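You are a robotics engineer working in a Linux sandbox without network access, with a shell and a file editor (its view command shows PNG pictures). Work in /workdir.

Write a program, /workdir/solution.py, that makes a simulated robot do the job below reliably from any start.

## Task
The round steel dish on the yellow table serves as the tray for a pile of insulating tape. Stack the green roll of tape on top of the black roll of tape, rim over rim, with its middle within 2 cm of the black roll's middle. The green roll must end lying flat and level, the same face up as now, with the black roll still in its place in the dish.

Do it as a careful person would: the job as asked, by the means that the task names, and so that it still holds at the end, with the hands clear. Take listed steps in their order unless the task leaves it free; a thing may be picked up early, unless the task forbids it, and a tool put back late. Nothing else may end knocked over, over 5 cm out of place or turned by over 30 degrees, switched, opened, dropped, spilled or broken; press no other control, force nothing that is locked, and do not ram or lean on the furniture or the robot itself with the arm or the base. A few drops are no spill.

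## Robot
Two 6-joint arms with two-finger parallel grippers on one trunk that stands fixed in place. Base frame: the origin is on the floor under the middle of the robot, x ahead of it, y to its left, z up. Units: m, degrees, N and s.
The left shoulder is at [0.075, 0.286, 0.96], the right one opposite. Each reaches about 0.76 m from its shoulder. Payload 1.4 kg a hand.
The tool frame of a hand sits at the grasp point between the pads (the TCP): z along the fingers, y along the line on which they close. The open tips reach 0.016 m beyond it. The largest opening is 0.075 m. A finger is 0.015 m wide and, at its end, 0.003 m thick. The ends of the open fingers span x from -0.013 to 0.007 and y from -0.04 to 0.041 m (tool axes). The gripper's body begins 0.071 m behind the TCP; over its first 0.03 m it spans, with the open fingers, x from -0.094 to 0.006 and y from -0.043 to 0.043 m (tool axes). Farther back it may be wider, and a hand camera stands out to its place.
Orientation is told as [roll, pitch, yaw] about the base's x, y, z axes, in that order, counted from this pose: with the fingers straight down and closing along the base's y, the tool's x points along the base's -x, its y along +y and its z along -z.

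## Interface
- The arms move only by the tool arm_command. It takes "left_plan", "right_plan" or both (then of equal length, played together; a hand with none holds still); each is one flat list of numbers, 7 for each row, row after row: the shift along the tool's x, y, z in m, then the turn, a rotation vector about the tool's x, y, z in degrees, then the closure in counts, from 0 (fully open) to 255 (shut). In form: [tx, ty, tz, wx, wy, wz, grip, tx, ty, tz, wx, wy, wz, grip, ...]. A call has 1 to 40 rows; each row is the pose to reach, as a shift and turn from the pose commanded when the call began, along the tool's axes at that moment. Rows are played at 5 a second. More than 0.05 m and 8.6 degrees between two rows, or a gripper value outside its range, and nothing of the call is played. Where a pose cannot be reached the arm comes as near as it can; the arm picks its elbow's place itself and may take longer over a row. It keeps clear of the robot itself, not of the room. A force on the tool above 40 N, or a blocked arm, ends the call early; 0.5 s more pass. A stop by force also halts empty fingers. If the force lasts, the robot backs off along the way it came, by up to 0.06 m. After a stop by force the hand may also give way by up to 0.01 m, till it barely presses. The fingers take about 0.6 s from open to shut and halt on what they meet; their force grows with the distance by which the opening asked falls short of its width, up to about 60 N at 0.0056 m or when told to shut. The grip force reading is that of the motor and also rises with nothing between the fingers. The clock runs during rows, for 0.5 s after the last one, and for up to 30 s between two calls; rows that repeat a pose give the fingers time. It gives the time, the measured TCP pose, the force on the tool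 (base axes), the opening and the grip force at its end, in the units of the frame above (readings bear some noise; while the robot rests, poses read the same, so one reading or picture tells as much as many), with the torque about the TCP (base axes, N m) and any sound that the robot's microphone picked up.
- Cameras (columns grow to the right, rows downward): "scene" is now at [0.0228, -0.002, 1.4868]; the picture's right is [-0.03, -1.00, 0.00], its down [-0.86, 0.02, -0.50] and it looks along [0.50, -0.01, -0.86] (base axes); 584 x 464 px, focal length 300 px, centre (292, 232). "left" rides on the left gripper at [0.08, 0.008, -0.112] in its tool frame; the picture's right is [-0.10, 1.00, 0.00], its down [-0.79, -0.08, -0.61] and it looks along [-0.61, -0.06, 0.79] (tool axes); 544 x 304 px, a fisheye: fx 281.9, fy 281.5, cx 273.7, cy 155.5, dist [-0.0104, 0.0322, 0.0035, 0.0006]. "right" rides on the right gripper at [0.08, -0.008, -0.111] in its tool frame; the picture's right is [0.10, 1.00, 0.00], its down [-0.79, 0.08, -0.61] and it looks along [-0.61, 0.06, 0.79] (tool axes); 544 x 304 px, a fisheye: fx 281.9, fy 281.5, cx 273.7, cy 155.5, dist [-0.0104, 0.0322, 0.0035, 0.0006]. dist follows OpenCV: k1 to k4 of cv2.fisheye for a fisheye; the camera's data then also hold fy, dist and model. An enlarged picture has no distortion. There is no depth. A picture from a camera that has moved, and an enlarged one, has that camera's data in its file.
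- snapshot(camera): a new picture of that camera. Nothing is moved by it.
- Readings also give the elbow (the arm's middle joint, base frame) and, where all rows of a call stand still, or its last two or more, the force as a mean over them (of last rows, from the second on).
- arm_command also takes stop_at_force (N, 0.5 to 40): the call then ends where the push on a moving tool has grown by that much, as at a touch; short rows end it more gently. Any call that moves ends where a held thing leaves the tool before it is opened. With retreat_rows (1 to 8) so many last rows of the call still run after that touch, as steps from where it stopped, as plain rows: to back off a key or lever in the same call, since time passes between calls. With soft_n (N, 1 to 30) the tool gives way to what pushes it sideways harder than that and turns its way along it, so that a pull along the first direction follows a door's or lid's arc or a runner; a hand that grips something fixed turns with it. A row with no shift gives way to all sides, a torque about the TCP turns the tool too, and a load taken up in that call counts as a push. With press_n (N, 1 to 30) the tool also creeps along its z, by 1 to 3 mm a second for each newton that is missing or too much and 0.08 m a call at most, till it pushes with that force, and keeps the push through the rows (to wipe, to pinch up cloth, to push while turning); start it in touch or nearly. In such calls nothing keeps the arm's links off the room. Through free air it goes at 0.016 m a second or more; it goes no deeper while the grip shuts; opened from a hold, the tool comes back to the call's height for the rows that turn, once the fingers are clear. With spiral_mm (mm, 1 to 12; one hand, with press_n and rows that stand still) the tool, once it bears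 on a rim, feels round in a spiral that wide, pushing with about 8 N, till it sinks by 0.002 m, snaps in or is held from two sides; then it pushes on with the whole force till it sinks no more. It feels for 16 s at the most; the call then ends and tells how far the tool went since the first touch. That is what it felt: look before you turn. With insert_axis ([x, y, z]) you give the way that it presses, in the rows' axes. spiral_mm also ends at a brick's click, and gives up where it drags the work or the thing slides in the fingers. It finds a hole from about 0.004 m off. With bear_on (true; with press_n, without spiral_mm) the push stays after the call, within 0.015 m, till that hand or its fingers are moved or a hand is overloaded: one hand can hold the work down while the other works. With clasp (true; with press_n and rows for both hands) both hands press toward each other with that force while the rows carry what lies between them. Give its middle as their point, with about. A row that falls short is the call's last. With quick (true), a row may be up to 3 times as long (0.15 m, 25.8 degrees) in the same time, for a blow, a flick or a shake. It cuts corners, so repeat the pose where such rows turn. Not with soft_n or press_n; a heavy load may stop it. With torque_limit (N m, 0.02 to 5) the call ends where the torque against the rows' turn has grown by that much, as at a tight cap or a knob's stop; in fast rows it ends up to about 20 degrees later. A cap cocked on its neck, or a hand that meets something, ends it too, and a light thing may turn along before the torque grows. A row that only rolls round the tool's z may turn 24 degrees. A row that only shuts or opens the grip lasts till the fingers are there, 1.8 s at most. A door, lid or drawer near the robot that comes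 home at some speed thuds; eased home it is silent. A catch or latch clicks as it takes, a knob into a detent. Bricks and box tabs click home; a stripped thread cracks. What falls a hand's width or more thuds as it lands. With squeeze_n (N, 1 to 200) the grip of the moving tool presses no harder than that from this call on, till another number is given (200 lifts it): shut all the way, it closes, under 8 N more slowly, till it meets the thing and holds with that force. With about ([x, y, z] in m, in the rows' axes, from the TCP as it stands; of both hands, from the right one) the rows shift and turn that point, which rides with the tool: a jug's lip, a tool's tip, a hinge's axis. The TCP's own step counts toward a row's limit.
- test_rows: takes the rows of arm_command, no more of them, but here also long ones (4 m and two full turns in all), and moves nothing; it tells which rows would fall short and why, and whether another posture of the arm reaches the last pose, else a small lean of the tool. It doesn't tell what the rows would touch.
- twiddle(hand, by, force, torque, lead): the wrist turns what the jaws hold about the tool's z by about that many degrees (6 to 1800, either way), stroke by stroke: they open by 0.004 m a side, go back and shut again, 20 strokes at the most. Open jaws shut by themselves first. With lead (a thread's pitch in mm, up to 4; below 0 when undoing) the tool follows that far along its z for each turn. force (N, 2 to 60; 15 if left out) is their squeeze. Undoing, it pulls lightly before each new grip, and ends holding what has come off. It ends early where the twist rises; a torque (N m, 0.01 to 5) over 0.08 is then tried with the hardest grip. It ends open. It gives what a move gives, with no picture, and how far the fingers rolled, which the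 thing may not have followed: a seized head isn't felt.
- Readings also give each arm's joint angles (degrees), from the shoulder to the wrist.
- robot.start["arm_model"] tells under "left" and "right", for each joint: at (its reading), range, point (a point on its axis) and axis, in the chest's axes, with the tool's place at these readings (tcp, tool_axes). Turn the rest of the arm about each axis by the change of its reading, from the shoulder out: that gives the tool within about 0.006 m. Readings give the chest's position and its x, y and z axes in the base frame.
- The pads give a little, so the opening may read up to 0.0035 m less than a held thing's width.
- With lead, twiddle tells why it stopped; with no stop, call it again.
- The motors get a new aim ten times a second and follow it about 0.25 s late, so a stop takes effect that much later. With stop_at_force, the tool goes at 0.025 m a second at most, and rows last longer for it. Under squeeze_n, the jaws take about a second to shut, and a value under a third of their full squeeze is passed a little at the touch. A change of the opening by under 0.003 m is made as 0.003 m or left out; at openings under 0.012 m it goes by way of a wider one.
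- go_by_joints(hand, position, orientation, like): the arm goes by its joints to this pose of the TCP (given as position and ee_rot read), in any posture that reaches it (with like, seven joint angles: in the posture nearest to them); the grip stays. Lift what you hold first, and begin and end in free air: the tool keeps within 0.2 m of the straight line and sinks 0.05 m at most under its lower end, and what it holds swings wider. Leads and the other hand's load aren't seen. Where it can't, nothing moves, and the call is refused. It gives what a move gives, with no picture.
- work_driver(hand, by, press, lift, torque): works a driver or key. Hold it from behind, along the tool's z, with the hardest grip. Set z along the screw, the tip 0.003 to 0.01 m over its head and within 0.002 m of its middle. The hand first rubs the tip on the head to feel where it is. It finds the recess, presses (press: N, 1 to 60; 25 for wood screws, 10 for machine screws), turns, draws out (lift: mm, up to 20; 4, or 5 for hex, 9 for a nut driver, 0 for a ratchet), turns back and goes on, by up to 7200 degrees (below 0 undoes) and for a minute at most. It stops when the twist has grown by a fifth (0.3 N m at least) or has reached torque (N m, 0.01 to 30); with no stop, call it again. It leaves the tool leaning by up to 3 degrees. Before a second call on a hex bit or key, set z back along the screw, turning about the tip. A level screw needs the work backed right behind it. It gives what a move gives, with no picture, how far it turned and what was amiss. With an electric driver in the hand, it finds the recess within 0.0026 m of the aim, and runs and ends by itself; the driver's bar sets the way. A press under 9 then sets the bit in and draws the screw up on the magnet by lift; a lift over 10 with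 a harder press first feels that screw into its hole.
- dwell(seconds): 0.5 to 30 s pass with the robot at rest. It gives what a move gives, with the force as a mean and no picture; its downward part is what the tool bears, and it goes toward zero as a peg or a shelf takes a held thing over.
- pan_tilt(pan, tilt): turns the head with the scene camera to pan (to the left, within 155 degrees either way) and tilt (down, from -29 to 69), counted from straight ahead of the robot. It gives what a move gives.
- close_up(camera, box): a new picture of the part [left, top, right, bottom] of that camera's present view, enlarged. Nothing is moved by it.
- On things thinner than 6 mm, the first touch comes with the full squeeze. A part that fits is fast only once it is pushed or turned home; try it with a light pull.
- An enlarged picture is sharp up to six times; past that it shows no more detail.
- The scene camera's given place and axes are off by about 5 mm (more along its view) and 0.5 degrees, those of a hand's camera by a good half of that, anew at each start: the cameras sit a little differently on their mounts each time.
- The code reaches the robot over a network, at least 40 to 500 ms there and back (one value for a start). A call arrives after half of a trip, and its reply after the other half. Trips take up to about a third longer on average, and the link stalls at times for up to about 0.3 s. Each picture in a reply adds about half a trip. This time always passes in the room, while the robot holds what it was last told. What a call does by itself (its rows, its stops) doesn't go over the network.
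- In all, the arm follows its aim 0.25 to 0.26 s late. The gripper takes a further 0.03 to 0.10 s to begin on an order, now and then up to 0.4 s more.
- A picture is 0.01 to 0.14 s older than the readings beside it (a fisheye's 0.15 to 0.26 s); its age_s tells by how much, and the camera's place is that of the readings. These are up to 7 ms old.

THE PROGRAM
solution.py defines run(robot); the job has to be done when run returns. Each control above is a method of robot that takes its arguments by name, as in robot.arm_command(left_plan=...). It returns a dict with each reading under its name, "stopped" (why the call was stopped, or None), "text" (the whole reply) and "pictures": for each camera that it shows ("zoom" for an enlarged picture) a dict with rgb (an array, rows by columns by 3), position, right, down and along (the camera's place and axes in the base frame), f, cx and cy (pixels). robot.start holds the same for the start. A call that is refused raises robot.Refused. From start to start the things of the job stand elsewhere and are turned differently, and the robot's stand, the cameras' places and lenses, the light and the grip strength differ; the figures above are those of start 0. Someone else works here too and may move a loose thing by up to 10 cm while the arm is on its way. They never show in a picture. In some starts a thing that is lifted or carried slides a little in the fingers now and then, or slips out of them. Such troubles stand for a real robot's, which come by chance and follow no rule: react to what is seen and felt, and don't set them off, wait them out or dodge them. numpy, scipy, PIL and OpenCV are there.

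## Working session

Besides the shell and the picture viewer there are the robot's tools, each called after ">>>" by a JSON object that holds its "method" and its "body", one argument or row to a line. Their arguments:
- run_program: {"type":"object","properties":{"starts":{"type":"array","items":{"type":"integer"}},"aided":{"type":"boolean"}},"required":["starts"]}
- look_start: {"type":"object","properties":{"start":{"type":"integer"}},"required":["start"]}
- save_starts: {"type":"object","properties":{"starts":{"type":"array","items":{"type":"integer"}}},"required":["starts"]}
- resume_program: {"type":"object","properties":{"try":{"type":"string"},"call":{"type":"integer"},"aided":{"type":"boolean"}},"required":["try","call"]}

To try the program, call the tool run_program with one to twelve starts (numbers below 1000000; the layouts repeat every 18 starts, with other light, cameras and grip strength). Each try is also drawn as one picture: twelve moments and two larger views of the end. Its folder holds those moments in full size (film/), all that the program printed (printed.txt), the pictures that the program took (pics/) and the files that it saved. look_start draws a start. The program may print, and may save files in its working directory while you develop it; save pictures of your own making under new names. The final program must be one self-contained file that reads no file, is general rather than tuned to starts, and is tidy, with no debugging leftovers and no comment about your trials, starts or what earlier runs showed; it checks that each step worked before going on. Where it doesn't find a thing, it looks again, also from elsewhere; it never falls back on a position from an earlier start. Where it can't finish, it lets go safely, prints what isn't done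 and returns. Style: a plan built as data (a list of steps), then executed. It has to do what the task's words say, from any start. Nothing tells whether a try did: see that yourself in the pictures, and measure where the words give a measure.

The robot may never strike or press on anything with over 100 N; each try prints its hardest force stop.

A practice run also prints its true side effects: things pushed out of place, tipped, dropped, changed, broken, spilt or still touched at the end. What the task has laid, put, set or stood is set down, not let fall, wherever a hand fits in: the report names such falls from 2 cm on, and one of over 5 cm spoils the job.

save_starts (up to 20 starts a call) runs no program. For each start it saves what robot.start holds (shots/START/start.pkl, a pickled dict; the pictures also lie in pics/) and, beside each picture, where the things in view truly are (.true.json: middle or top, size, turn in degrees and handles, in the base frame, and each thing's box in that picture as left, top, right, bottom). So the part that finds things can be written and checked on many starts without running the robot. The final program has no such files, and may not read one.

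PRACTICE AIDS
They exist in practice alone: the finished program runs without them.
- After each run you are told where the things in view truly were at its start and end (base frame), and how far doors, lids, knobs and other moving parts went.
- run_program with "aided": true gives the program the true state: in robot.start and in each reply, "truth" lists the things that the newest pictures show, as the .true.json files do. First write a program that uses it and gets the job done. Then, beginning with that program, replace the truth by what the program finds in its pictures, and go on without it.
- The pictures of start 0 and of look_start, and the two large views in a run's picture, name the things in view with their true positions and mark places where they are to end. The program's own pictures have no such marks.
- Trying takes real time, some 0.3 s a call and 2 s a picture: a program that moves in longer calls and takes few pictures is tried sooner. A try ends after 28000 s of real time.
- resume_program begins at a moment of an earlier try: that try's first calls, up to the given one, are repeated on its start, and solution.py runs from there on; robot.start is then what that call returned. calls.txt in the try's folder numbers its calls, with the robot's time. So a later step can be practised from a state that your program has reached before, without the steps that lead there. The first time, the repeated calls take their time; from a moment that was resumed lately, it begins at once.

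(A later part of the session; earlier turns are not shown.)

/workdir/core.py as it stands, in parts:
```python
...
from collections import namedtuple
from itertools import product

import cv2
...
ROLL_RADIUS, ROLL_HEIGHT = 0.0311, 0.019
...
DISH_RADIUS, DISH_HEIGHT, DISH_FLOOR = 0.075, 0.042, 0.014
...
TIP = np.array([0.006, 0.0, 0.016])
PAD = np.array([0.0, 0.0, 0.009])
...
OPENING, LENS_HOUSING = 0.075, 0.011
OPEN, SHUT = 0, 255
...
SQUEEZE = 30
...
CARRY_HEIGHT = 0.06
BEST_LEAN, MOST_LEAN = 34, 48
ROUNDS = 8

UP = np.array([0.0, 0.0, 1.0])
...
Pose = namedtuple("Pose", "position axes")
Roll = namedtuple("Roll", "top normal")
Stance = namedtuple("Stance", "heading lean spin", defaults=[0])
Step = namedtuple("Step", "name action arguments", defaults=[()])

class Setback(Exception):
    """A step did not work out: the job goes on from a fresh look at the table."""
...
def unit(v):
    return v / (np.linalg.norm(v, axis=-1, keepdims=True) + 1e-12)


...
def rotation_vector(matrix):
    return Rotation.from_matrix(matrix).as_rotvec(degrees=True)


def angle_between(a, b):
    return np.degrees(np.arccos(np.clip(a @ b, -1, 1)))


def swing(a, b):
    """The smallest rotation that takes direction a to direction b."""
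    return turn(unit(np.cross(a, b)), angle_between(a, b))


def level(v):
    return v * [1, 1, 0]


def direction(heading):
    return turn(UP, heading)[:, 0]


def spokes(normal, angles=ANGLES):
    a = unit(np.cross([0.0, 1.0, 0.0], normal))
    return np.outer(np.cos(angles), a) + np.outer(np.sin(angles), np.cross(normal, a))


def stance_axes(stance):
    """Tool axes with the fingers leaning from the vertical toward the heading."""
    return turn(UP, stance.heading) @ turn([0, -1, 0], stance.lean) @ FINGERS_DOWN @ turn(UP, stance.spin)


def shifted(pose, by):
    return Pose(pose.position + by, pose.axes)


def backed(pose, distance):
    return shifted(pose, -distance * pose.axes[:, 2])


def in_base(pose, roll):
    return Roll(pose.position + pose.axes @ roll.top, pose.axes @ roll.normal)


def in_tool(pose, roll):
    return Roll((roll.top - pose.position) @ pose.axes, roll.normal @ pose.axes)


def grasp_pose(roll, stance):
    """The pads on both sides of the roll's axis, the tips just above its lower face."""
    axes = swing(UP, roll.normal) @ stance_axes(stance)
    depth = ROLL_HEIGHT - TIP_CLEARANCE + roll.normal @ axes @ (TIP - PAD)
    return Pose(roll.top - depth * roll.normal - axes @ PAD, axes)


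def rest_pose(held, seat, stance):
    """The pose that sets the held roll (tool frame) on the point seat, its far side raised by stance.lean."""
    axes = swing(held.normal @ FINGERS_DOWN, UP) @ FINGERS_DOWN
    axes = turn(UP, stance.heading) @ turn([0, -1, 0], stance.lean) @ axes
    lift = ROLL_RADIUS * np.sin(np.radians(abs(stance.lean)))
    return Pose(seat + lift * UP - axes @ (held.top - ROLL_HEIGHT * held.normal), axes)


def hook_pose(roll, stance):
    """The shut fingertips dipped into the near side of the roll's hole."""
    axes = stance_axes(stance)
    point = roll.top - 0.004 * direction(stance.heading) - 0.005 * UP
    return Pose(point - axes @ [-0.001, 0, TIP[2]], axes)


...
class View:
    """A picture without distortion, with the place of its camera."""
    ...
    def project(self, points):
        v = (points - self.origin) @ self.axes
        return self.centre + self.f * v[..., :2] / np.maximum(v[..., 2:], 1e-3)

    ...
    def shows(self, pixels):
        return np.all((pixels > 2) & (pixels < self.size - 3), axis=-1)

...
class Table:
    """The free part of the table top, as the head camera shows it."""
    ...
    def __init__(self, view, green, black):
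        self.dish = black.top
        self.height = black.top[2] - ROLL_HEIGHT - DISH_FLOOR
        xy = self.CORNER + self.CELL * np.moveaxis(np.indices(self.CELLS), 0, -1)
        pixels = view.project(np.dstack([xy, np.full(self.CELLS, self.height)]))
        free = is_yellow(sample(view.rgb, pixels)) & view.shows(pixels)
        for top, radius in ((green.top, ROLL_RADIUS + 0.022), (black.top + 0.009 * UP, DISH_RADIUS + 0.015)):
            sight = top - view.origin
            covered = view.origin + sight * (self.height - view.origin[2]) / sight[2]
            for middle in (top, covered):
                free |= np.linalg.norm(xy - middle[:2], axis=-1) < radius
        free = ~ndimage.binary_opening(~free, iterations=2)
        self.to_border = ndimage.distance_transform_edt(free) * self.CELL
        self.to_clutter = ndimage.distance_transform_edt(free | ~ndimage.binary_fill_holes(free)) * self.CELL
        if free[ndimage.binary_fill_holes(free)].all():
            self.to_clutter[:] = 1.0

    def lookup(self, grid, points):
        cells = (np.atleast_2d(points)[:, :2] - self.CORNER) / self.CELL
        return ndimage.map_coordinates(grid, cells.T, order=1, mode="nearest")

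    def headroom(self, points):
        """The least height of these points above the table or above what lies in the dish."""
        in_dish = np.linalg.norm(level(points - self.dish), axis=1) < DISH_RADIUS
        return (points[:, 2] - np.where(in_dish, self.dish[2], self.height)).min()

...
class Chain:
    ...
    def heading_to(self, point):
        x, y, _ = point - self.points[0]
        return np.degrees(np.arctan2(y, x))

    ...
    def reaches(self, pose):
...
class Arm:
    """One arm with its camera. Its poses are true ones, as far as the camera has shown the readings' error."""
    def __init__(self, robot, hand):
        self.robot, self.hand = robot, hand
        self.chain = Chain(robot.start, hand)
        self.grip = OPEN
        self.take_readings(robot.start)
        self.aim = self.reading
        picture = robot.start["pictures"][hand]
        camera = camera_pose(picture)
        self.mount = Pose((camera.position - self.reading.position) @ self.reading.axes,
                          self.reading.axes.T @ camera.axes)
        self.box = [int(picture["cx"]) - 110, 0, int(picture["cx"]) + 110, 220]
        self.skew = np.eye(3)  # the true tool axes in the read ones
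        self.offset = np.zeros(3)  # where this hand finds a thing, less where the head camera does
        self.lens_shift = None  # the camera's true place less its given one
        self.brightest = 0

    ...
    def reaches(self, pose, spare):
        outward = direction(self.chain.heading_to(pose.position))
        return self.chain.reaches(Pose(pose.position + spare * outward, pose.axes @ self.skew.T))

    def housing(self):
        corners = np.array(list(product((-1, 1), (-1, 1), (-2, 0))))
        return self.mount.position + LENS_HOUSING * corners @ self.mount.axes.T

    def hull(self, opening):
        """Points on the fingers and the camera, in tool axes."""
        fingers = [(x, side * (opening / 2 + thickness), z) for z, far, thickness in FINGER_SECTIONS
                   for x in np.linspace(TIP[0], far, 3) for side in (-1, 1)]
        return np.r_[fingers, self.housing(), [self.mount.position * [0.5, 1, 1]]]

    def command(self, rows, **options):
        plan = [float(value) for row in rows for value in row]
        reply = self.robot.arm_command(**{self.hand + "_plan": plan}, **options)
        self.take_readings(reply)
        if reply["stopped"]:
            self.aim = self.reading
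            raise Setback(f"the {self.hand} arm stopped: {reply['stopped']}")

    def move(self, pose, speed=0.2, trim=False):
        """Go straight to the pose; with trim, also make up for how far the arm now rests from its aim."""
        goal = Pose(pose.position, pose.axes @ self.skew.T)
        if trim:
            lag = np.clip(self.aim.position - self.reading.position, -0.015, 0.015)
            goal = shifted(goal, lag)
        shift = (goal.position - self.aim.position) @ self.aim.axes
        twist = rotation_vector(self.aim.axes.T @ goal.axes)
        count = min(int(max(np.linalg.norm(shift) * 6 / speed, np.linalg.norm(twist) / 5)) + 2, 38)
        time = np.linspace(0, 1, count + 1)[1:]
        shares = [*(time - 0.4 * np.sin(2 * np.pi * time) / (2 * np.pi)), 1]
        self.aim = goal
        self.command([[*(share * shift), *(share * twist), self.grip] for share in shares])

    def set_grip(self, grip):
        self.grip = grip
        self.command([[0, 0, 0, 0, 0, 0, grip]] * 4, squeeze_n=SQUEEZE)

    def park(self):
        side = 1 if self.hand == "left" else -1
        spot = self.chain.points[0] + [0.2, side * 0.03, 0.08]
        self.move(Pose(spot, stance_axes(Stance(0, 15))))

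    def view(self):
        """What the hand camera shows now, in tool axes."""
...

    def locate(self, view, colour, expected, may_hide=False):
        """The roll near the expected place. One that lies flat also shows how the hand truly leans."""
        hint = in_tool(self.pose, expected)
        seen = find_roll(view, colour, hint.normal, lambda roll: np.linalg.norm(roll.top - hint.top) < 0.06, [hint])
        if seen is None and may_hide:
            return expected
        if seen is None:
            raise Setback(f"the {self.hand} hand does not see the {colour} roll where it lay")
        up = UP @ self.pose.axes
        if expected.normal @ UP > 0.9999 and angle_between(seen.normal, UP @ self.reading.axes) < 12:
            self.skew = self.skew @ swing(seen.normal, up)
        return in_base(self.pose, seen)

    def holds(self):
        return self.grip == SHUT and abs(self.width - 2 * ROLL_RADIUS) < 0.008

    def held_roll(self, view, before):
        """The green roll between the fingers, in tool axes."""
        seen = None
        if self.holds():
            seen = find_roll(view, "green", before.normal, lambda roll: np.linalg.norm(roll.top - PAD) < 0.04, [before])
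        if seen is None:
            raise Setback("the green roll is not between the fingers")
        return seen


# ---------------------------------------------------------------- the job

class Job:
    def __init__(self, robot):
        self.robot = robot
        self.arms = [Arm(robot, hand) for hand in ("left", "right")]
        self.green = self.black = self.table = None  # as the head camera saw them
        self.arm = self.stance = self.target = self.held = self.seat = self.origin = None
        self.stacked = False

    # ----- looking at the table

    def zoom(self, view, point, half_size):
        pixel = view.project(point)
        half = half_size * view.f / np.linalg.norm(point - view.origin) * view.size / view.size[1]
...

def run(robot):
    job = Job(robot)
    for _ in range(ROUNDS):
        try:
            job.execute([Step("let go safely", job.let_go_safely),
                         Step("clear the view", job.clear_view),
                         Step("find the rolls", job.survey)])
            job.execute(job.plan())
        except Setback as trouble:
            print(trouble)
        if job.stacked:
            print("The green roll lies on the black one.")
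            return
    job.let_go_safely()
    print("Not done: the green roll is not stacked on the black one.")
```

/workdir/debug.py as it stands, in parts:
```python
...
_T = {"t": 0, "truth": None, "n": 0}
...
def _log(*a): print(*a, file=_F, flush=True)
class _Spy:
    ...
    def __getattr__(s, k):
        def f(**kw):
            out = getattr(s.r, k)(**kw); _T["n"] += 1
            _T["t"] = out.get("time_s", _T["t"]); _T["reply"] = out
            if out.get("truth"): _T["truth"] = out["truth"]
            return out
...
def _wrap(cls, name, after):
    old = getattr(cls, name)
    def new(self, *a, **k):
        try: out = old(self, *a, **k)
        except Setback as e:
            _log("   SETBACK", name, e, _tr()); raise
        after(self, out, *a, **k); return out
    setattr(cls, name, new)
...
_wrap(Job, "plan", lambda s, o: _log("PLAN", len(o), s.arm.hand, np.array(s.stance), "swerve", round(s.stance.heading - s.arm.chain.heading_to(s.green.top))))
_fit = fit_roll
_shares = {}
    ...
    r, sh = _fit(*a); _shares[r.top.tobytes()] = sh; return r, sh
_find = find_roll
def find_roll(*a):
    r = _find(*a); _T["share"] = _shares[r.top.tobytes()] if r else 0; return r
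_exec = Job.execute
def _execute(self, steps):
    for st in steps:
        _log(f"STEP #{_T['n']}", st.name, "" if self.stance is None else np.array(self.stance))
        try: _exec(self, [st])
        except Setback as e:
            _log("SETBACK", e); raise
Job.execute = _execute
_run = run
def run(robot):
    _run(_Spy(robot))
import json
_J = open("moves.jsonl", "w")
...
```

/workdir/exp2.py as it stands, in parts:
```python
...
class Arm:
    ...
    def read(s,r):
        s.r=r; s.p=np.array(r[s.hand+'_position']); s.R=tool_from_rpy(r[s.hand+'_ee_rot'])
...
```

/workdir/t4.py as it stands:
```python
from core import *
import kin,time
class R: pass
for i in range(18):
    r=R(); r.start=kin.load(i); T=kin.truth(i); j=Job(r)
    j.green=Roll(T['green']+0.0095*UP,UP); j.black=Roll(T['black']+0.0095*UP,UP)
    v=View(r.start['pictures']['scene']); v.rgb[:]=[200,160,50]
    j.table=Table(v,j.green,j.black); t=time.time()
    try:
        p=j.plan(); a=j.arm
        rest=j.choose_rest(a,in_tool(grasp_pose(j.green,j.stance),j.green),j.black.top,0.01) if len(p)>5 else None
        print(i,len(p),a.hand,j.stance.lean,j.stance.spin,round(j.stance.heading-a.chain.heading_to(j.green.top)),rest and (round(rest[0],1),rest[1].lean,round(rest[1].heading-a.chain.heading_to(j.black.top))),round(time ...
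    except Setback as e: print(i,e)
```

```bash
cd /workdir && python3 - <<'E'
s=open('core.py').read()
def rep(a,b):
    global s
    assert s.count(a)==1,(s.count(a),a)
    s=s.replace(a,b)
rep('''BEST_LEAN, MOST_LEAN = 34, 48
ROUNDS = 8
''','''ROUNDS = 10
''')
rep('''Step = namedtuple(''','''Way = namedtuple("Way", "pose_of opening leans spins")
Step = namedtuple(''')
rep('''    point = roll.top - 0.004 * direction(stance.heading) - 0.005 * UP
    return Pose(point - axes @ [-0.001, 0, TIP[2]], axes)
''','''    point = roll.top - 0.005 * direction(stance.heading) - 0.005 * UP
    return Pose(point - axes @ [-0.001, 0, TIP[2]], axes)


# The ways to get hold of the roll, each with its leans in the order of preference.
GRASP = Way(grasp_pose, OPENING, sorted(range(10, 49, 2), key=lambda lean: abs(lean - 34)), (0,))
HOOK = Way(hook_pose, 0.0, range(38, 67, 4), (-90, 90))
''')
rep('''    def headroom(self, points):
''','''    def slides(self, start):
        """Slides of a roll from start toward the table's inner part, none nearer to other things than need be."""
        ways = self.CORNER + 5 * self.CELL * np.argwhere(self.to_border[::5, ::5] > 0.14) - start[:2]
        slides = [np.r_[length * unit(way), 0] for way in ways for length in (0.04, 0.07, 0.1, 0.13)
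                  if length < np.linalg.norm(way)]

        def gaps(points):
            to_dish = np.linalg.norm(level(points - self.dish), axis=1) - DISH_RADIUS
            return np.minimum(to_dish, self.lookup(self.to_clutter, points)) - ROLL_RADIUS

        least = np.minimum(gaps(start[None]), 0.03) + [-0.002, 0, 0, 0.005]
        return [slide for slide in slides if np.all(gaps(start + np.outer([0.25, 0.5, 0.75, 1], slide)) > least)]

    def headroom(self, points):
''')
rep('''        self.offset = np.zeros(3)  # where this hand finds a thing, less where the head camera does
''','')
rep('''        if reply["stopped"]:
            self.aim = self.reading
            raise Setback''','''        if reply["stopped"] or "out of reach" in reply["text"]:
            self.aim = self.reading
        if reply["stopped"]:
            raise Setback''')
rep('''            lag = np.clip(self.aim.position - self.reading.position, -0.015, 0.015)
            goal = shifted(goal, lag)
''','''            goal = shifted(goal, np.clip(self.aim.position - self.reading.position, -0.015, 0.015))
        goal = self.within_reach(goal)
''')
rep('''        self.command([[*(share * shift), *(share * twist), self.grip] for share in shares])
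''','''        self.command([[*(share * shift), *(share * twist), self.grip] for share in shares])
        astray = rotation_vector(self.reading.axes.T @ goal.axes)
        if np.linalg.norm(self.reading.position - goal.position) > 0.045 or np.linalg.norm(astray) > 10:
            raise Setback(f"the {self.hand} arm does not get where it is sent")
''')
rep('''    def housing(self):
''','''    def within_reach(self, goal):
        """The goal for the motors, drawn in a little where the arm would fall short of it."""
        outward = direction(self.chain.heading_to(goal.position))
        for less in np.arange(0, 0.021, 0.002):
            if self.chain.reaches(shifted(goal, (0.003 - less) * outward)):
                return shifted(goal, -less * outward)
        raise Setback(f"the {self.hand} arm does not reach that far")

    def housing(self):
''')
rep('''        self.command([[0, 0, 0, 0, 0, 0, grip]] * 4, squeeze_n=SQUEEZE)
''','''        self.command([[0, 0, 0, 0, 0, 0, grip]] * 4, squeeze_n=SQUEEZE)
        if grip == OPEN and self.width < OPENING - 0.005:
            raise Setback(f"the {self.hand} hand does not open")
''')
a=s.index('    def locate(self'); b=s.index('def run(robot)')
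s=s[:a]+'''    def locate(self, view, colour, expected, may_hide=False):
        """The roll near the expected place. One that lies flat also shows how the hand truly leans."""
        hint = in_tool(self.pose, expected)
        seen, share = find_roll(view, colour, hint.normal, near(hint.top, 0.06), [hint])
        if may_hide and share < 0.7:
            return expected
        if seen is None:
            raise Setback(f"the {self.hand} hand does not see the {colour} roll where it lay")
        if share > 0.8 and lies_flat(expected) and angle_between(seen.normal, UP @ self.reading.axes) < 12:
            self.skew = self.skew @ swing(seen.normal, UP @ self.pose.axes)
        roll = in_base(self.pose, seen)
        return Roll(roll.top, UP) if lies_flat(expected) and lies_flat(roll) else roll

    def holds(self):
        return self.grip == SHUT and abs(self.width - 2 * ROLL_RADIUS) < 0.008

    def held_roll(self, view, before):
        """The green roll between the fingers, in tool axes; as it was before where it is hidden."""
        if not self.holds():
            raise Setback("the green roll is not between the fingers")
        seen, share = find_roll(view, "green", before.normal, near(PAD, 0.04), [before])
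        return seen if share > 0.7 else before


# ---------------------------------------------------------------- the job

class Job:
    def __init__(self, robot):
        self.robot = robot
        self.arms = [Arm(robot, hand) for hand in ("left", "right")]
        self.green = self.black = self.table = None  # as the head camera saw them
        self.offset = np.zeros(3)  # where a hand finds a thing, less where the head camera does
        self.arm = self.stance = None
        self.target = self.seat = None  # the green and the black roll as the hand saw them
        self.held = self.origin = None  # the gripped roll in tool axes, and the spot it was taken from
        self.pile_checked = False

    # ----- looking at the table

    def zoom(self, view, point, half_size):
        pixel = view.project(point)
        half = half_size * view.f / np.linalg.norm(point - view.origin) * view.size / view.size[1]
        half = np.maximum(half, view.size / 12)
        if not view.shows(pixel):
            return None
        pixel = np.clip(pixel, half, view.size - half)
        box = [int(value) for value in (*(pixel - half), *(pixel + half))]
        return View(self.robot.close_up(camera="scene", box=box)["pictures"]["zoom"])

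    def search(self, view):
        """Look through the space within reach, part by part, then closely at each roll found."""
        shoulder = np.mean([arm.chain.points[0] for arm in self.arms], axis=0)
        found = {}

        def is_likely(roll):
            return abs(roll.top[2] - shoulder[2] + 0.15) < 0.2

        for ahead, aside in ((0.5, 0), (0.55, -0.3), (0.55, 0.3), (0.3, 0.25), (0.3, -0.25), (0.8, 0)):
            part = self.zoom(view, shoulder + [ahead, aside, -0.15], 0.24)
            for colour in sorted({"green", "black"} - set(found)) if part else ():
                rough = find_roll(part, colour, UP, is_likely)[0]
                close = rough and self.zoom(view, rough.top, 0.1)
                roll = close and find_roll(close, colour, UP, is_likely, [rough])[0]
                if roll:
                    found[colour] = Roll(roll.top, UP if lies_flat(roll) else roll.normal)
            if "green" in found and self.black and near(self.black.top, 2 * ROLL_RADIUS)(found["green"]):
                found.setdefault("black", self.black)
            if len(found) == 2:
                break
        return found

    def survey(self):
        """Find both rolls and the free table; where one is missing, look again from another side."""
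        for pan, tilt in ((0, 52), (25, 58), (-25, 58), (0, 40)):
            self.robot.pan_tilt(pan=pan, tilt=tilt)
            view = View(self.robot.snapshot(camera="scene")["pictures"]["scene"])
            found = self.search(view)
            if len(found) == 2:
                self.green, self.black = found["green"], found["black"]
                self.table = Table(view, self.green, self.black)
                return
        raise Setback("the head camera does not find both rolls")

    def is_stacked(self):
        """Whether the green roll lay flat over the black one, judged across the head camera's line of sight."""
        miss = self.green.top - ROLL_HEIGHT * UP - self.black.top
        across = np.linalg.norm(np.cross(miss, unit(self.black.top - self.table.seen_from)))
        return lies_flat(self.green) and across < (0.025 if self.pile_checked else 0.009)

    def clear_view(self):
        for arm in self.arms:
            if np.linalg.norm(arm.reading.position - arm.rest.position) > 0.04:
                if arm.reading.position[2] < arm.rest.position[2] - 0.11:
                    arm.move(shifted(backed(arm.pose, 0.04), 0.05 * UP))
                arm.move(arm.rest)

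    # ----- choosing how to work

    def cost_of(self, arm, pose, opening):
        """What speaks against a pose: little room round the hand, or the dish before its camera."""
        room = self.table.room(pose.position + arm.hull(opening) @ pose.axes.T)
        if room < 0.004 or self.table.headroom(pose.position + arm.housing() @ pose.axes.T) < 0.012:
            return np.inf
        sight = np.linspace(arm.mount.position, TIP, 25)[:-5]
        return 1500 * max(0, 0.025 - room) + 8 * (self.table.room(pose.position + sight @ pose.axes.T) < 0.003)

    def best_stance(self, arm, point, pose_of, opening, lean_costs, spins, spare):
        """The cheapest stance toward the point that is within reach, with its cost."""
        rated = []
        for (lean, cost), swerve, spin in product(lean_costs, (0, -12, 12, -24, 24, -36, 36, -50, 50), spins):
            stance = Stance(arm.chain.heading_to(point) + swerve, lean, spin)
            rated.append((cost + 0.25 * abs(swerve) + self.cost_of(arm, pose_of(stance), opening), stance))
        for cost, stance in sorted(rated):
            if cost < np.inf and arm.reaches(shifted(pose_of(stance), self.offset), spare):
                return cost, stance
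        return np.inf, None

    def choose_rest(self, arm, held, seat, spare):
        lean_costs = [(lean, 2.5 * lean) for lean in (0, 2, 4, 6)]
        return self.best_stance(arm, seat, partial(rest_pose, held, seat), OPENING, lean_costs, [0], spare)

    def choose(self, way, arms, spins, spare):
        """The best arm and stance to get hold of the green roll; a grasp must also reach the black roll."""
        best = (np.inf, None, None)
        for lean, arm in product(way.leans, arms):
            lean_cost = abs(lean - way.leans[0])
            if lean_cost >= best[0]:
                break
            pose_of = partial(way.pose_of, self.green)
            cost, stance = self.best_stance(arm, self.green.top, pose_of, way.opening, [(lean, lean_cost)], spins, spare)
            if cost < best[0] and way is GRASP:
                cost += self.choose_rest(arm, in_tool(pose_of(stance), self.green), self.black.top, spare)[0]
            best = min(best, (cost, arm, stance), key=lambda entry: entry[0])
        return best[1:]

    def choose_slide(self):
        """The short slide that brings the green roll well within the arm's reach."""
        arm, start = self.arm, hook_pose(self.green, self.stance)

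        def cost(slide):
            distance = np.linalg.norm(level(self.green.top + slide - arm.chain.points[0]))
            return max(distance, 0.62) + 0.15 * np.linalg.norm(slide)

        for slide in sorted(self.table.slides(self.green.top), key=cost):
            poses = [shifted(start, share * slide) for share in (0.3, 0.6, 1)]
            if all(self.cost_of(arm, pose, 0) < np.inf and arm.reaches(shifted(pose, self.offset), 0) for pose in poses):
                return slide
        raise Setback("there is no free table to pull the green roll onto")

    def plan(self):
        """The steps that the table calls for, as it was last seen."""
        self.pile_checked = False
        self.arm, self.stance = self.choose(GRASP, self.arms, GRASP.spins, 0.012)
        if self.arm:
            return [Step("look closely at the green roll", self.inspect, (GRASP,)),
                    Step("put the fingers round it", self.close_in, (GRASP,)),
                    Step("grip it", self.grip),
                    Step("lift it", self.lift),
                    Step("carry it over the black roll", self.carry),
                    Step("set it down", self.set_down),
                    Step("let go", self.let_go),
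                    Step("check the pile", self.check_pile)]
        self.arm, self.stance = self.choose(HOOK, self.arms, HOOK.spins, 0.006)
        if self.arm:
            return [Step("look closely at the green roll", self.inspect, (HOOK,)),
                    Step("shut the fingers", self.arm.set_grip, (SHUT,)),
                    Step("dip them into the roll", self.close_in, (HOOK,)),
                    Step("pull it nearer", self.pull)]
        raise Setback("neither arm reaches the green roll")

    # ----- the steps

    def follow_target(self):
        """Look at the green roll again; it has to lie where it lay."""
        before, self.target = self.target, self.arm.locate(self.arm.view(), "green", self.target)
        if not near(before.top, 0.015)(self.target):
            raise Setback("the green roll has moved")

    def inspect(self, way):
        """Come near with the hand camera, and choose the stance again with what it shows."""
        arm = self.arm
        self.target = Roll(self.green.top + self.offset, self.green.normal)
        arm.move(backed(way.pose_of(self.target, self.stance), 0.14))
        self.target = arm.locate(arm.view(), "green", self.target)
        if not near(self.green.top, 0.035)(self.target):
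            raise Setback("the green roll has moved")
        arm.move(backed(way.pose_of(self.target, self.stance), 0.1))
        self.follow_target()
        self.offset = self.target.top - self.green.top
        stance = self.choose(way, [arm], [self.stance.spin], 0.006)[1]
        if stance is None:
            raise Setback("the green roll lies too far out for this stance")
        self.stance = stance
        arm.move(backed(way.pose_of(self.target, stance), 0.07))
        self.follow_target()

    def close_in(self, way):
        """Line up just short of the roll, then go the rest of the way."""
        arm = self.arm
        for distance in (0.037, 0.033, 0.03):
            arm.move(backed(way.pose_of(self.target, self.stance), distance), speed=0.08, trim=True)
            self.follow_target()
            miss = (way.pose_of(self.target, self.stance).position - arm.pose.position) @ arm.pose.axes
            if abs(miss[1]) < 0.003 and abs(miss[0]) < 0.006:
                break
        arm.move(way.pose_of(self.target, self.stance), speed=0.04, trim=True)

    def grip(self):
        arm = self.arm
        for last in (False, False, True):
            self.target = arm.locate(arm.view(), "green", self.target, may_hide=True)
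            pose = grasp_pose(self.target, self.stance)
            miss = pose.position - arm.pose.position
            if np.linalg.norm(miss) > (0.012 if last else 0.02):
                raise Setback("the fingers are not round the green roll")
            too_high = -miss @ self.target.normal
            if last or too_high < 0.003 and np.linalg.norm(miss + too_high * self.target.normal) < 0.006:
                break
            arm.move(pose, speed=0.04, trim=True)
        arm.set_grip(SHUT)
        if not arm.holds():
            raise Setback("the fingers have not shut on the green roll")
        self.held = in_tool(arm.pose, self.target)
        self.origin = self.target.top - ROLL_HEIGHT * self.target.normal

    def lift(self):
        """Raise the roll above the dish's rim; the arm lags on its way up, so measure how far it got."""
        arm, heading = self.arm, direction(self.stance.heading)
        height = max(self.table.height + self.offset[2] + CARRY_HEIGHT, self.origin[2] + 0.03)
        for trim, back in ((False, 0.012), (True, 0.004), (True, 0.004)):
            roll = in_base(arm.pose, self.held)
            lowest = (roll.top - ROLL_HEIGHT * roll.normal + ROLL_RADIUS * spokes(roll.normal))[:, 2].min()
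            if lowest > height - 0.005:
                return
            arm.move(shifted(arm.pose, (height - lowest) * UP - back * heading), speed=0.08, trim=trim)
            self.held = arm.held_roll(arm.view(), self.held)

    def over_seat(self, height):
        """The pose that holds the green roll level at that height above the black one."""
        stance = self.choose_rest(self.arm, self.held, self.black.top, 0.005)[1]
        if stance is None:
            raise Setback("the green roll cannot be set down as it is held")
        self.stance = stance
        return shifted(rest_pose(self.held, self.seat.top, stance), height * UP)

    def carry(self):
        arm = self.arm
        self.seat = Roll(self.black.top + self.offset, UP)
        for height, back in ((0.045, 0.02), (0.03, 0.005)):
            pose = self.over_seat(height)
            arm.move(shifted(pose, -back * direction(self.stance.heading)), speed=0.12, trim=True)
            view = arm.view()
            self.held = arm.held_roll(view, self.held)
            hidden = arm.pose.position[2] < pose.position[2] - 0.005
            self.seat = arm.locate(view, "black", self.seat, may_hide=hidden and height < 0.04)
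            if near(self.black.top + self.offset, 0.015)(self.seat):
                self.offset = self.seat.top - self.black.top
            else:
                self.black = Roll(self.seat.top - self.offset, UP)
                self.table.dish = self.black.top

    def set_down(self):
        arm = self.arm
        for height in (0.012, -0.002, -0.003, -0.004):
            pose = self.over_seat(height)
            arm.move(pose, speed=0.03, trim=True)
            self.held = arm.held_roll(arm.view(), self.held)
            miss = arm.pose.position - rest_pose(self.held, self.seat.top, self.stance).position
            if miss[2] < 0.002 and (height < 0 or np.linalg.norm(level(miss)) < 0.005):
                break
        if np.linalg.norm(level(miss)) > 0.012 or miss[2] > 0.008:
            raise Setback("the green roll does not come to rest on the black one")

    def let_go(self):
        arm = self.arm
        self.held = None
        arm.set_grip(OPEN)
        arm.move(shifted(backed(arm.pose, 0.05), 0.02 * UP), speed=0.06)

    def check_pile(self):
        expected, skew = Roll(self.seat.top + ROLL_HEIGHT * UP, UP), self.arm.skew
        roll = self.arm.locate(self.arm.view(), "green", expected)
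        tilt = np.linalg.norm(rotation_vector(skew.T @ self.arm.skew)) + angle_between(roll.normal, UP)
        miss = roll.top - expected.top
        if np.linalg.norm(level(miss)) > 0.012 or abs(miss[2]) > 0.008 or tilt > 5:
            raise Setback("the green roll does not lie squarely on the black one")
        self.pile_checked = True

    def pull(self):
        arm = self.arm
        arm.move(shifted(hook_pose(self.target, self.stance), self.choose_slide()), speed=0.04, trim=True)
        arm.move(shifted(backed(arm.pose, 0.01), 0.04 * UP), speed=0.06)
        arm.set_grip(OPEN)

    def let_go_safely(self):
        """After a setback: put a held roll back where it came from, and open the fingers."""
        arm = self.arm
        if arm is None or arm.grip == OPEN:
            return
        if self.held and arm.holds():
            pose = rest_pose(self.held, self.origin, Stance(arm.chain.heading_to(self.origin), 0))
            self.lift()
            arm.move(Pose(np.r_[pose.position[:2], arm.pose.position[2]], pose.axes), speed=0.12, trim=True)
            arm.move(shifted(pose, 0.015 * UP), speed=0.06)
            arm.move(shifted(pose, -0.002 * UP), speed=0.03, trim=True)
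        else:
            arm.move(shifted(arm.pose, 0.03 * UP), speed=0.06)
        self.let_go()


def execute(robot, steps):
    for step in steps:
        try:
            step.action(*step.arguments)
        except (Setback, robot.Refused) as trouble:
            raise Setback(f"could not {step.name}: {trouble}") from trouble


def run(robot):
    job = Job(robot)
    take_stock = [Step("let go safely", job.let_go_safely),
                  Step("take the hands away", job.clear_view),
                  Step("find the rolls", job.survey)]
    for rounds_left in range(ROUNDS, -1, -1):
        try:
            execute(robot, take_stock)
            if job.is_stacked():
                print("The green roll lies on the black one.")
                return
            if rounds_left:
                execute(robot, job.plan())
        except Setback as trouble:
            print(trouble)
    print("Not done: the green roll is not stacked on the black one.")
'''
rep('''from itertools import product
''','''from functools import partial
from itertools import product
''')
rep('''def grasp_pose(roll, stance):
''','''def lies_flat(roll):
    return angle_between(roll.normal, UP) < 5


def near(point, distance):
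    return lambda roll: np.linalg.norm(roll.top - point) < distance


def grasp_pose(roll, stance):
''')
rep('''        self.dish = black.top
        self.height''','''        self.dish, self.seen_from = black.top, view.origin
        self.height''')
rep('''    def park(self):
        side = 1 if self.hand == "left" else -1
        spot = self.chain.points[0] + [0.2, side * 0.03, 0.08]
        self.move(Pose(spot, stance_axes(Stance(0, 15))))

''','')
rep('''        self.grip = OPEN
        self.take_readings''','''        spot = self.chain.points[0] + [0.2, 0.03 if hand == "left" else -0.03, 0.08]
        self.rest = Pose(spot, stance_axes(Stance(0, 15)))  # out of the head camera's way
        self.grip = OPEN
        self.take_readings''')
open('core.py','w').write(s)
d=open('debug.py').read()
a=d.index('_fit = fit_roll'); b=d.index('_run = run')
d=d[:a]+'''_find = find_roll
def find_roll(*a):
    r = _find(*a); _T["share"] = r[1] if r[0] else 0; return r
_exec = execute
def execute(robot, steps):
    for st in steps:
        stance = getattr(st.action.__self__, "stance", None)
        _log(f"STEP #{_T['n']}", st.name, "" if stance is None else np.array(stance))
        try: _exec(robot, [st])
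        except Setback as e:
            _log("SETBACK", e); raise
_wrap(Job, "choose_slide", lambda s, o: _log("  slide", o * 1e3))
'''+d[b:]
d=d.replace('''            if out.get("truth")''','''            if "out of reach" in out["text"]: _log("  SHORT", [l for l in out["text"].split("\\n") if "out of reach" in l])
            if out.get("truth")''')
d=d[:d.index('import json')]
open('debug.py','w').write(d)
t=open('t4.py').read()
t=t.replace("if len(p)>5 else None","if len(p)>5 else None\n        if len(p)<5: print('slide',j.choose_slide().round(3))")
open('t4.py','w').write(t)
E
cat core.py debug.py > solution.py; python3 t4.py
```

```text
0 8 right 34 0 0 (np.float64(7.9), 0, 0) 0.5
1 8 right 34 0 0 (np.float64(7.9), 0, 0) 0.2
2 8 right 34 0 0 (np.float64(7.9), 0, 0) 0.1
slide [-0.07  -0.003  0.   ]
3 4 right 38 90 -12 None 2.3
4 8 left 30 0 0 (np.float64(7.7), 0, 0) 0.5
5 8 left 46 0 24 (np.float64(8.5), 0, 0) 1.8
6 8 right 34 0 0 (np.float64(7.9), 0, 0) 0.2
7 8 left 44 0 0 (np.float64(8.4), 0, 0) 3.3
8 8 left 34 0 0 (np.float64(7.9), 0, 0) 0.3
9 8 right 34 0 0 (np.float64(7.9), 0, 0) 0.5
10 8 left 48 0 0 (np.float64(8.6), 0, 0) 3.4
11 8 left 40 0 0 (np.float64(8.2), 0, 0) 2.4
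12 8 right 36 0 0 (np.float64(8.0), 0, 0) 0.8
13 8 right 36 0 0 (np.float64(8.0), 0, 0) 0.7
14 8 right 46 0 0 (np.float64(8.5), 0, 0) 1.5
15 8 right 46 0 0 (np.float64(8.5), 0, 0) 1.6
16 8 right 34 0 0 (np.float64(7.9), 0, 0) 0.3
slide [-0.078 -0.063  0.   ]
17 4 right 42 90 0 None 2.2
```

```bash
cd /workdir && python3 - <<'E'
s=open('core.py').read()
def rep(a,b):
    global s
    assert s.count(a)==1,(s.count(a),a)
    s=s.replace(a,b)
a=s.index('    def slides(self'); b=s.index('    def headroom')
s=s[:a]+'''    def gaps(self, points):
        """The gap that a roll at each of these points leaves to the dish and to other things."""
        to_dish = np.linalg.norm(level(np.atleast_2d(points) - self.dish), axis=1) - DISH_RADIUS
        return np.minimum(to_dish, self.lookup(self.to_clutter, points)) - ROLL_RADIUS

    def shifts_to_free_spots(self, start):
        """Shifts from start toward the table's inner part. The near border is not trusted: legs look like the top."""
        ways = self.CORNER + 5 * self.CELL * np.argwhere(self.to_border[::5, ::5] > 0.14) - start[:2]
        shifts = [np.r_[length * unit(way), 0] for length in (0.04, 0.07, 0.1, 0.13, 0.16) for way in ways
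                  if length < np.linalg.norm(way)]
        return [shift for shift in shifts if self.gaps(start + shift) > 0.03]

'''+s[b:]
rep('''        for slide in sorted(self.table.slides(self.green.top), key=cost):
            poses = [shifted(start, share * slide) for share in (0.3, 0.6, 1)]
            if all(self.cost_of(arm, pose, 0) < np.inf and arm.reaches(shifted(pose, self.offset), 0) for pose in poses):
                return slide
''','''        def suits(shift):
            pose = shifted(start, shift)
            return (self.table.gaps(self.green.top + shift) > min(0.02, self.table.gaps(self.green.top) - 0.002)
                    and self.cost_of(arm, pose, 0) < np.inf and arm.reaches(shifted(pose, self.offset), 0))

        for slide in sorted(self.table.shifts_to_free_spots(self.green.top), key=cost):
            if all(suits(share * slide) for share in (0.25, 0.5, 0.75, 1)):
                return slide
''')
rep('''        return self.grip == SHUT and abs(self.width - 2 * ROLL_RADIUS) < 0.008
''','''        return self.grip == SHUT and self.width > 0.005
''')
rep('''        if not arm.holds():
            raise Setback("the fingers have not shut on the green roll")
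''','''        if abs(arm.width - 2 * ROLL_RADIUS) > 0.007:
            raise Setback("the fingers have not shut on the green roll")
''')
rep('''        self.origin = self.target.top - ROLL_HEIGHT * self.target.normal

''','''
''')
rep('''        self.held = self.origin = None  # the gripped roll in tool axes, and the spot it was taken from
''','''        self.held = None  # the gripped roll, in tool axes
''')
rep('''        height = max(self.table.height + self.offset[2] + CARRY_HEIGHT, self.origin[2] + 0.03)
''','''        height = self.table.height + self.offset[2] + CARRY_HEIGHT
''')
rep('''        if self.arm:
            return [Step("look closely at the green roll", self.inspect, (GRASP,)),
''','''        if self.arm:
            return [Step("come near the green roll", self.come_near, (GRASP,)),
                    Step("look closely at it", self.inspect, (GRASP,)),
''')
rep('''            return [Step("look closely at the green roll", self.inspect, (HOOK,)),
                    Step("shut the fingers", self.arm.set_grip, (SHUT,)),
                    Step("dip them into the roll", self.close_in, (HOOK,)),
''','''            return [Step("come near the green roll", self.come_near, (HOOK,)),
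                    Step("shut the fingers", self.arm.set_grip, (SHUT,)),
                    Step("look closely at the roll", self.inspect, (HOOK,)),
                    Step("dip the fingertips into it", self.close_in, (HOOK,)),
''')
rep('''    def inspect(self, way):
        """Come near with the hand camera, and choose the stance again with what it shows."""
        arm = self.arm
''','''    def come_near(self, way):
        arm = self.arm
''')
rep('''            raise Setback("the green roll has moved")
        arm.move(backed(way.pose_of(self.target, self.stance), 0.1))
''','''            raise Setback("the green roll has moved")

    def inspect(self, way):
        """Measure the roll's place with the hand camera, and choose the stance again with that."""
        arm = self.arm
        arm.move(backed(way.pose_of(self.target, self.stance), 0.1))
''')
a=s.index('    def pull(self'); b=s.index('def execute(robot')
s=s[:a]+'''    def pull(self):
        self.arm.move(shifted(hook_pose(self.target, self.stance), self.choose_slide()), speed=0.04, trim=True)

    def put_aside(self):
        """Lower the held roll onto the free table, near where it was taken from."""
        arm, start = self.arm, np.r_[self.green.top[:2], self.table.height]
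        shifts = [np.zeros(3)] * int(self.table.gaps(start) > 0.01) + self.table.shifts_to_free_spots(start)
        stances = ((shift, self.choose_rest(arm, self.held, start + shift, 0.005)[1]) for shift in shifts[::10])
        shift, stance = next((entry for entry in stances if entry[1]), (None, None))
        if stance is None:
            raise Setback("there is no free table within reach")
        pose = rest_pose(self.held, start + shift + self.offset, stance)
        self.lift()
        arm.move(shifted(pose, CARRY_HEIGHT * UP), speed=0.12, trim=True)
        arm.move(shifted(pose, 0.015 * UP), speed=0.06)
        arm.move(shifted(pose, -0.003 * UP), speed=0.03, trim=True)

    def let_go_safely(self):
        """Free the hand: a lifted roll is set down first, and empty fingers rise before they open."""
        arm = self.arm
        if arm is None or arm.grip == OPEN:
            return
        arm.set_grip(SHUT)
        if not arm.holds():
            arm.move(shifted(backed(arm.pose, 0.01), 0.06 * UP), speed=0.08)
        elif self.held:
            self.put_aside()
        self.let_go()


'''+s[b:]
rep('''                    Step("pull it nearer", self.pull)]''','''                    Step("pull it nearer", self.pull),
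                    Step("lift the fingers out of it", self.let_go_safely)]''')
open('core.py','w').write(s)
E
cat core.py debug.py > solution.py; python3 t4.py | grep -A1 slide; python3 -m pyflakes core.py 2>/dev/null; awk 'length>120' core.py
```

```text
        edges += [(kind, radius, 0, angle, 0) for kind, radius in enumerate((CORE_OUTER, CORE_INNER)) for angle in ANGLES]
            cost, stance = self.best_stance(arm, self.green.top, pose_of, way.opening, [(lean, lean_cost)], spins, spare)Traceback (most recent call last):
  File "/workdir/t4.py", line 13, in <module>
    print(i,len(p),a.hand,j.stance.lean,j.stance.spin,round(j.stance.heading-a.chain.heading_to(j.green.top)),rest and (round(rest[0],1),rest[1].lean,round(rest[1].heading-a.chain.heading_to(j.black.top))),round(time.time()-t,1))
                                                                                                                                         ^^^^^^^^^^^^
AttributeError: 'NoneType' object has no attribute 'lean'
```

>>> {"method": "run_program", "body": {
  "starts": [15,7,10,17,21,23],
  "aided": true
}}

```text
start 15: the program ran to its end; ended at 105 s after 75 calls; force stops 0; side effects: none; picture: runs/009_start15/film.png
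truly, at the start (base frame, m): insulating tape middle [0.72, -0.185, 0.769], turned -132.0 degrees; insulating tape middle [0.598, 0.095, 0.783], turned -45.0 degrees; masking tape middle [0.418, 0.197, 0.772], turned -45.0 degrees; steel parts dish middle [0.598, 0.095, 0.781], turned -45.0 degrees; left table drawer middle [0.336, 0.357, 0.658], slid to 0.0 (shut 0.0, open 0.34)
truly, at the end (base frame, m): insulating tape middle [0.6, 0.096, 0.802], turned -107.0 degrees; insulating tape middle [0.598, 0.095, 0.783], turned -45.0 degrees; masking tape middle [0.418, 0.197, 0.772], turned -45.0 degrees; left table drawer middle [0.336, 0.357, 0.658], slid to 0.0 (shut 0.0, open 0.34); spinner knob middle [0.607, 0.496, 0.777], turned -45.0 degrees
truly, parts that move: left table drawer slides from 0 (shut) to 340 (open) mm: 0 at the start, 0 to 0 on the way, 0 at the end; socket switch turns from -12 (shut) to 12 (open) degrees: -12 at the start, -12 to -12 on the way, -12 at the end; right table drawer slides from 0 (shut) to 340 (open) mm: 0 at the start, 0 to 0 on the way, 0 at the end; ring clasp turns from 0 (shut) to 70 (open) degrees: 50 at the start, 50 to 50 on the way, 50 at the end; motor shaft turns from 0 (shut) to 360 (open) degrees: 0 at the start, 0 to 0 on the way, 0 at the end
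could not look closely at it: the green roll has moved
The green roll lies on the black one.

start 7: the program ran to its end; ended at 56 s after 41 calls; force stops 0; side effects: none; picture: runs/009_start7/film.png
truly, at the start (base frame, m): insulating tape middle [0.576, -0.114, 0.769], turned 128.0 degrees; insulating tape middle [0.621, 0.072, 0.783], turned -45.0 degrees; masking tape middle [0.441, 0.175, 0.772], turned -45.0 degrees; left table drawer middle [0.371, 0.322, 0.658], slid to 0.0 (shut 0.0, open 0.34); steel parts dish middle [0.621, 0.072, 0.781], turned -45.0 degrees
truly, at the end (base frame, m): insulating tape middle [0.626, 0.071, 0.802], turned 167.0 degrees; insulating tape middle [0.621, 0.072, 0.783], turned -45.0 degrees; masking tape middle [0.441, 0.175, 0.772], turned -45.0 degrees; socket switch middle [0.334, 0.577, 0.794], turned to -12.0 degrees (shut -12.0, open 12.0); left table drawer middle [0.371, 0.322, 0.658], slid to 0.0 (shut 0.0, open 0.34)
truly, parts that move: left table drawer slides from 0 (shut) to 340 (open) mm: 0 at the start, 0 to 0 on the way, 0 at the end; socket switch turns from -12 (shut) to 12 (open) degrees: -12 at the start, -12 to -12 on the way, -12 at the end; right table drawer slides from 0 (shut) to 340 (open) mm: 0 at the start, 0 to 0 on the way, 0 at the end; motor shaft turns from 0 (shut) to 360 (open) degrees: 0 at the start, 0 to 0 on the way, 0 at the end; tilt knob turns from -180 (shut) to 90 (open) degrees: -0 at the start, -0 to -0 on the way, -0 at the end
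The green roll lies on the black one.

start 10: the program ran to its end; ended at 52 s after 39 calls; force stops 0; side effects: none; picture: runs/009_start10/film.png
truly, at the start (base frame, m): insulating tape middle [0.584, -0.127, 0.769], turned -43.0 degrees; insulating tape middle [0.624, 0.069, 0.783], turned -45.0 degrees; masking tape middle [0.444, 0.171, 0.772], turned -45.0 degrees; steel parts dish middle [0.624, 0.069, 0.781], turned -45.0 degrees; left table drawer middle [0.336, 0.357, 0.658], slid to 0.0 (shut 0.0, open 0.34)
truly, at the end (base frame, m): insulating tape middle [0.624, 0.069, 0.802], turned -29.0 degrees; insulating tape middle [0.624, 0.069, 0.783], turned -45.0 degrees; masking tape middle [0.444, 0.171, 0.772], turned -45.0 degrees; socket switch middle [0.298, 0.613, 0.794], turned to -12.0 degrees (shut -12.0, open 12.0); left table drawer middle [0.336, 0.357, 0.658], slid to 0.0 (shut 0.0, open 0.34); spinner knob middle [0.607, 0.496, 0.777], turned -45.0 degrees
truly, parts that move: left table drawer slides from 0 (shut) to 340 (open) mm: 0 at the start, 0 to 0 on the way, 0 at the end; socket switch turns from -12 (shut) to 12 (open) degrees: -12 at the start, -12 to -12 on the way, -12 at the end; right table drawer slides from 0 (shut) to 340 (open) mm: 0 at the start, 0 to 0 on the way, 0 at the end; ring clasp turns from 0 (shut) to 70 (open) degrees: 50 at the start, 50 to 50 on the way, 50 at the end; motor shaft turns from 0 (shut) to 360 (open) degrees: 0 at the start, 0 to 0 on the way, 0 at the end
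The green roll lies on the black one.

start 17: the program ran to its end; ended at 101 s after 62 calls; force stops 0; side effects: none; picture: runs/009_start17/film.png
truly, at the start (base frame, m): insulating tape middle [0.711, -0.03, 0.769], turned 88.0 degrees; insulating tape middle [0.558, 0.063, 0.783], turned -45.0 degrees; masking tape middle [0.378, 0.166, 0.772], turned -45.0 degrees; steel parts dish middle [0.558, 0.063, 0.781], turned -45.0 degrees; left table drawer middle [0.406, 0.286, 0.658], slid to 0.0 (shut 0.0, open 0.34); socket switch middle [0.369, 0.542, 0.794], turned to -12.0 degrees (shut -12.0, open 12.0); spinner knob middle [0.677, 0.426, 0.777], turned -45.0 degrees
truly, at the end (base frame, m): insulating tape middle [0.56, 0.065, 0.802], turned 91.0 degrees; insulating tape middle [0.558, 0.063, 0.783], turned -45.0 degrees; masking tape middle [0.378, 0.166, 0.772], turned -45.0 degrees; socket switch middle [0.369, 0.542, 0.794], turned to -12.0 degrees (shut -12.0, open 12.0); left table drawer middle [0.406, 0.286, 0.658], slid to 0.0 (shut 0.0, open 0.34)
truly, parts that move: left table drawer slides from 0 (shut) to 340 (open) mm: 0 at the start, 0 to 0 on the way, 0 at the end; socket switch turns from -12 (shut) to 12 (open) degrees: -12 at the start, -12 to -12 on the way, -12 at the end; right table drawer slides from 0 (shut) to 340 (open) mm: 0 at the start, 0 to 0 on the way, 0 at the end; ring clasp turns from 0 (shut) to 70 (open) degrees: 50 at the start, 50 to 50 on the way, 50 at the end
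The green roll lies on the black one.

start 21: the program ran to its end; ended at 174 s after 126 calls; force stops 0; side effects: none; picture: runs/009_start21/film.png
truly, at the start (base frame, m): insulating tape middle [0.752, -0.265, 0.769], turned 148.0 degrees; insulating tape middle [0.621, 0.001, 0.783], turned -45.0 degrees; masking tape middle [0.441, 0.104, 0.772], turned -45.0 degrees; steel parts dish middle [0.621, 0.001, 0.781], turned -45.0 degrees; left table drawer middle [0.3, 0.322, 0.658], slid to 0.0 (shut 0.0, open 0.34)
truly, at the end (base frame, m): insulating tape middle [0.624, 0.003, 0.802], turned 158.0 degrees; insulating tape middle [0.621, 0.002, 0.783], turned -45.0 degrees; socket switch middle [0.263, 0.577, 0.794], turned to -12.0 degrees (shut -12.0, open 12.0); left table drawer middle [0.3, 0.322, 0.658], slid to 0.0 (shut 0.0, open 0.34); masking tape middle [0.441, 0.104, 0.772], turned -45.0 degrees; spinner knob middle [0.572, 0.461, 0.777], turned -45.0 degrees; parts tub middle [0.558, 0.501, 0.78], turned 173.0 degrees; guard nut middle [0.577, 0.523, 0.77], turned -37.0 degrees
truly, parts that move: left table drawer slides from 0 (shut) to 340 (open) mm: 0 at the start, 0 to 0 on the way, 0 at the end; socket switch turns from -12 (shut) to 12 (open) degrees: -12 at the start, -12 to -12 on the way, -12 at the end; right table drawer slides from 0 (shut) to 340 (open) mm: 0 at the start, 0 to 0 on the way, 0 at the end; ring clasp turns from 0 (shut) to 70 (open) degrees: 50 at the start, 50 to 50 on the way, 50 at the end; motor shaft turns from 0 (shut) to 360 (open) degrees: 0 at the start, 0 to 0 on the way, 0 at the end
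could not lift it: the right arm stopped: stopped in row 8 (right hand): the held thing left the tool; the commanded pose is now the measured one
could not lift it: the right arm stopped: stopped in row 7 (right hand): the held thing left the tool; the commanded pose is now the measured one
could not lift it: the right arm stopped: stopped in row 8 (right hand): the held thing left the tool; the commanded pose is now the measured one
The green roll lies on the black one.

start 23: the program ran to its end; ended at 62 s after 52 calls; force stops 0; side effects: none; picture: runs/009_start23/film.png
truly, at the start (base frame, m): insulating tape middle [0.677, 0.068, 0.769], turned 114.0 degrees; insulating tape middle [0.52, 0.173, 0.783], turned -45.0 degrees; masking tape middle [0.339, 0.276, 0.772], turned -45.0 degrees; steel parts dish middle [0.52, 0.173, 0.781], turned -45.0 degrees; left table drawer middle [0.406, 0.286, 0.658], slid to 0.0 (shut 0.0, open 0.34); socket switch middle [0.369, 0.542, 0.794], turned to -12.0 degrees (shut -12.0, open 12.0); spinner knob middle [0.677, 0.426, 0.777], turned -45.0 degrees
truly, at the end (base frame, m): insulating tape middle [0.52, 0.176, 0.802], turned 133.0 degrees; insulating tape middle [0.52, 0.173, 0.783], turned -45.0 degrees; masking tape middle [0.339, 0.276, 0.772], turned -45.0 degrees; socket switch middle [0.369, 0.542, 0.794], turned to -12.0 degrees (shut -12.0, open 12.0); left table drawer middle [0.406, 0.286, 0.658], slid to 0.0 (shut 0.0, open 0.34); steel parts dish middle [0.52, 0.173, 0.781], turned -45.0 degrees
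truly, parts that move: left table drawer slides from 0 (shut) to 340 (open) mm: 0 at the start, 0 to 0 on the way, 0 at the end; socket switch turns from -12 (shut) to 12 (open) degrees: -12 at the start, -12 to -12 on the way, -12 at the end; right table drawer slides from 0 (shut) to 340 (open) mm: 0 at the start, 0 to 0 on the way, 0 at the end; motor shaft turns from 0 (shut) to 360 (open) degrees: 0 at the start, 0 to 0 on the way, 0 at the end; tilt knob turns from -180 (shut) to 90 (open) degrees: -0 at the start, -0 to -0 on the way, -0 at the end
could not look closely at it: the green roll has moved
The green roll lies on the black one.
```

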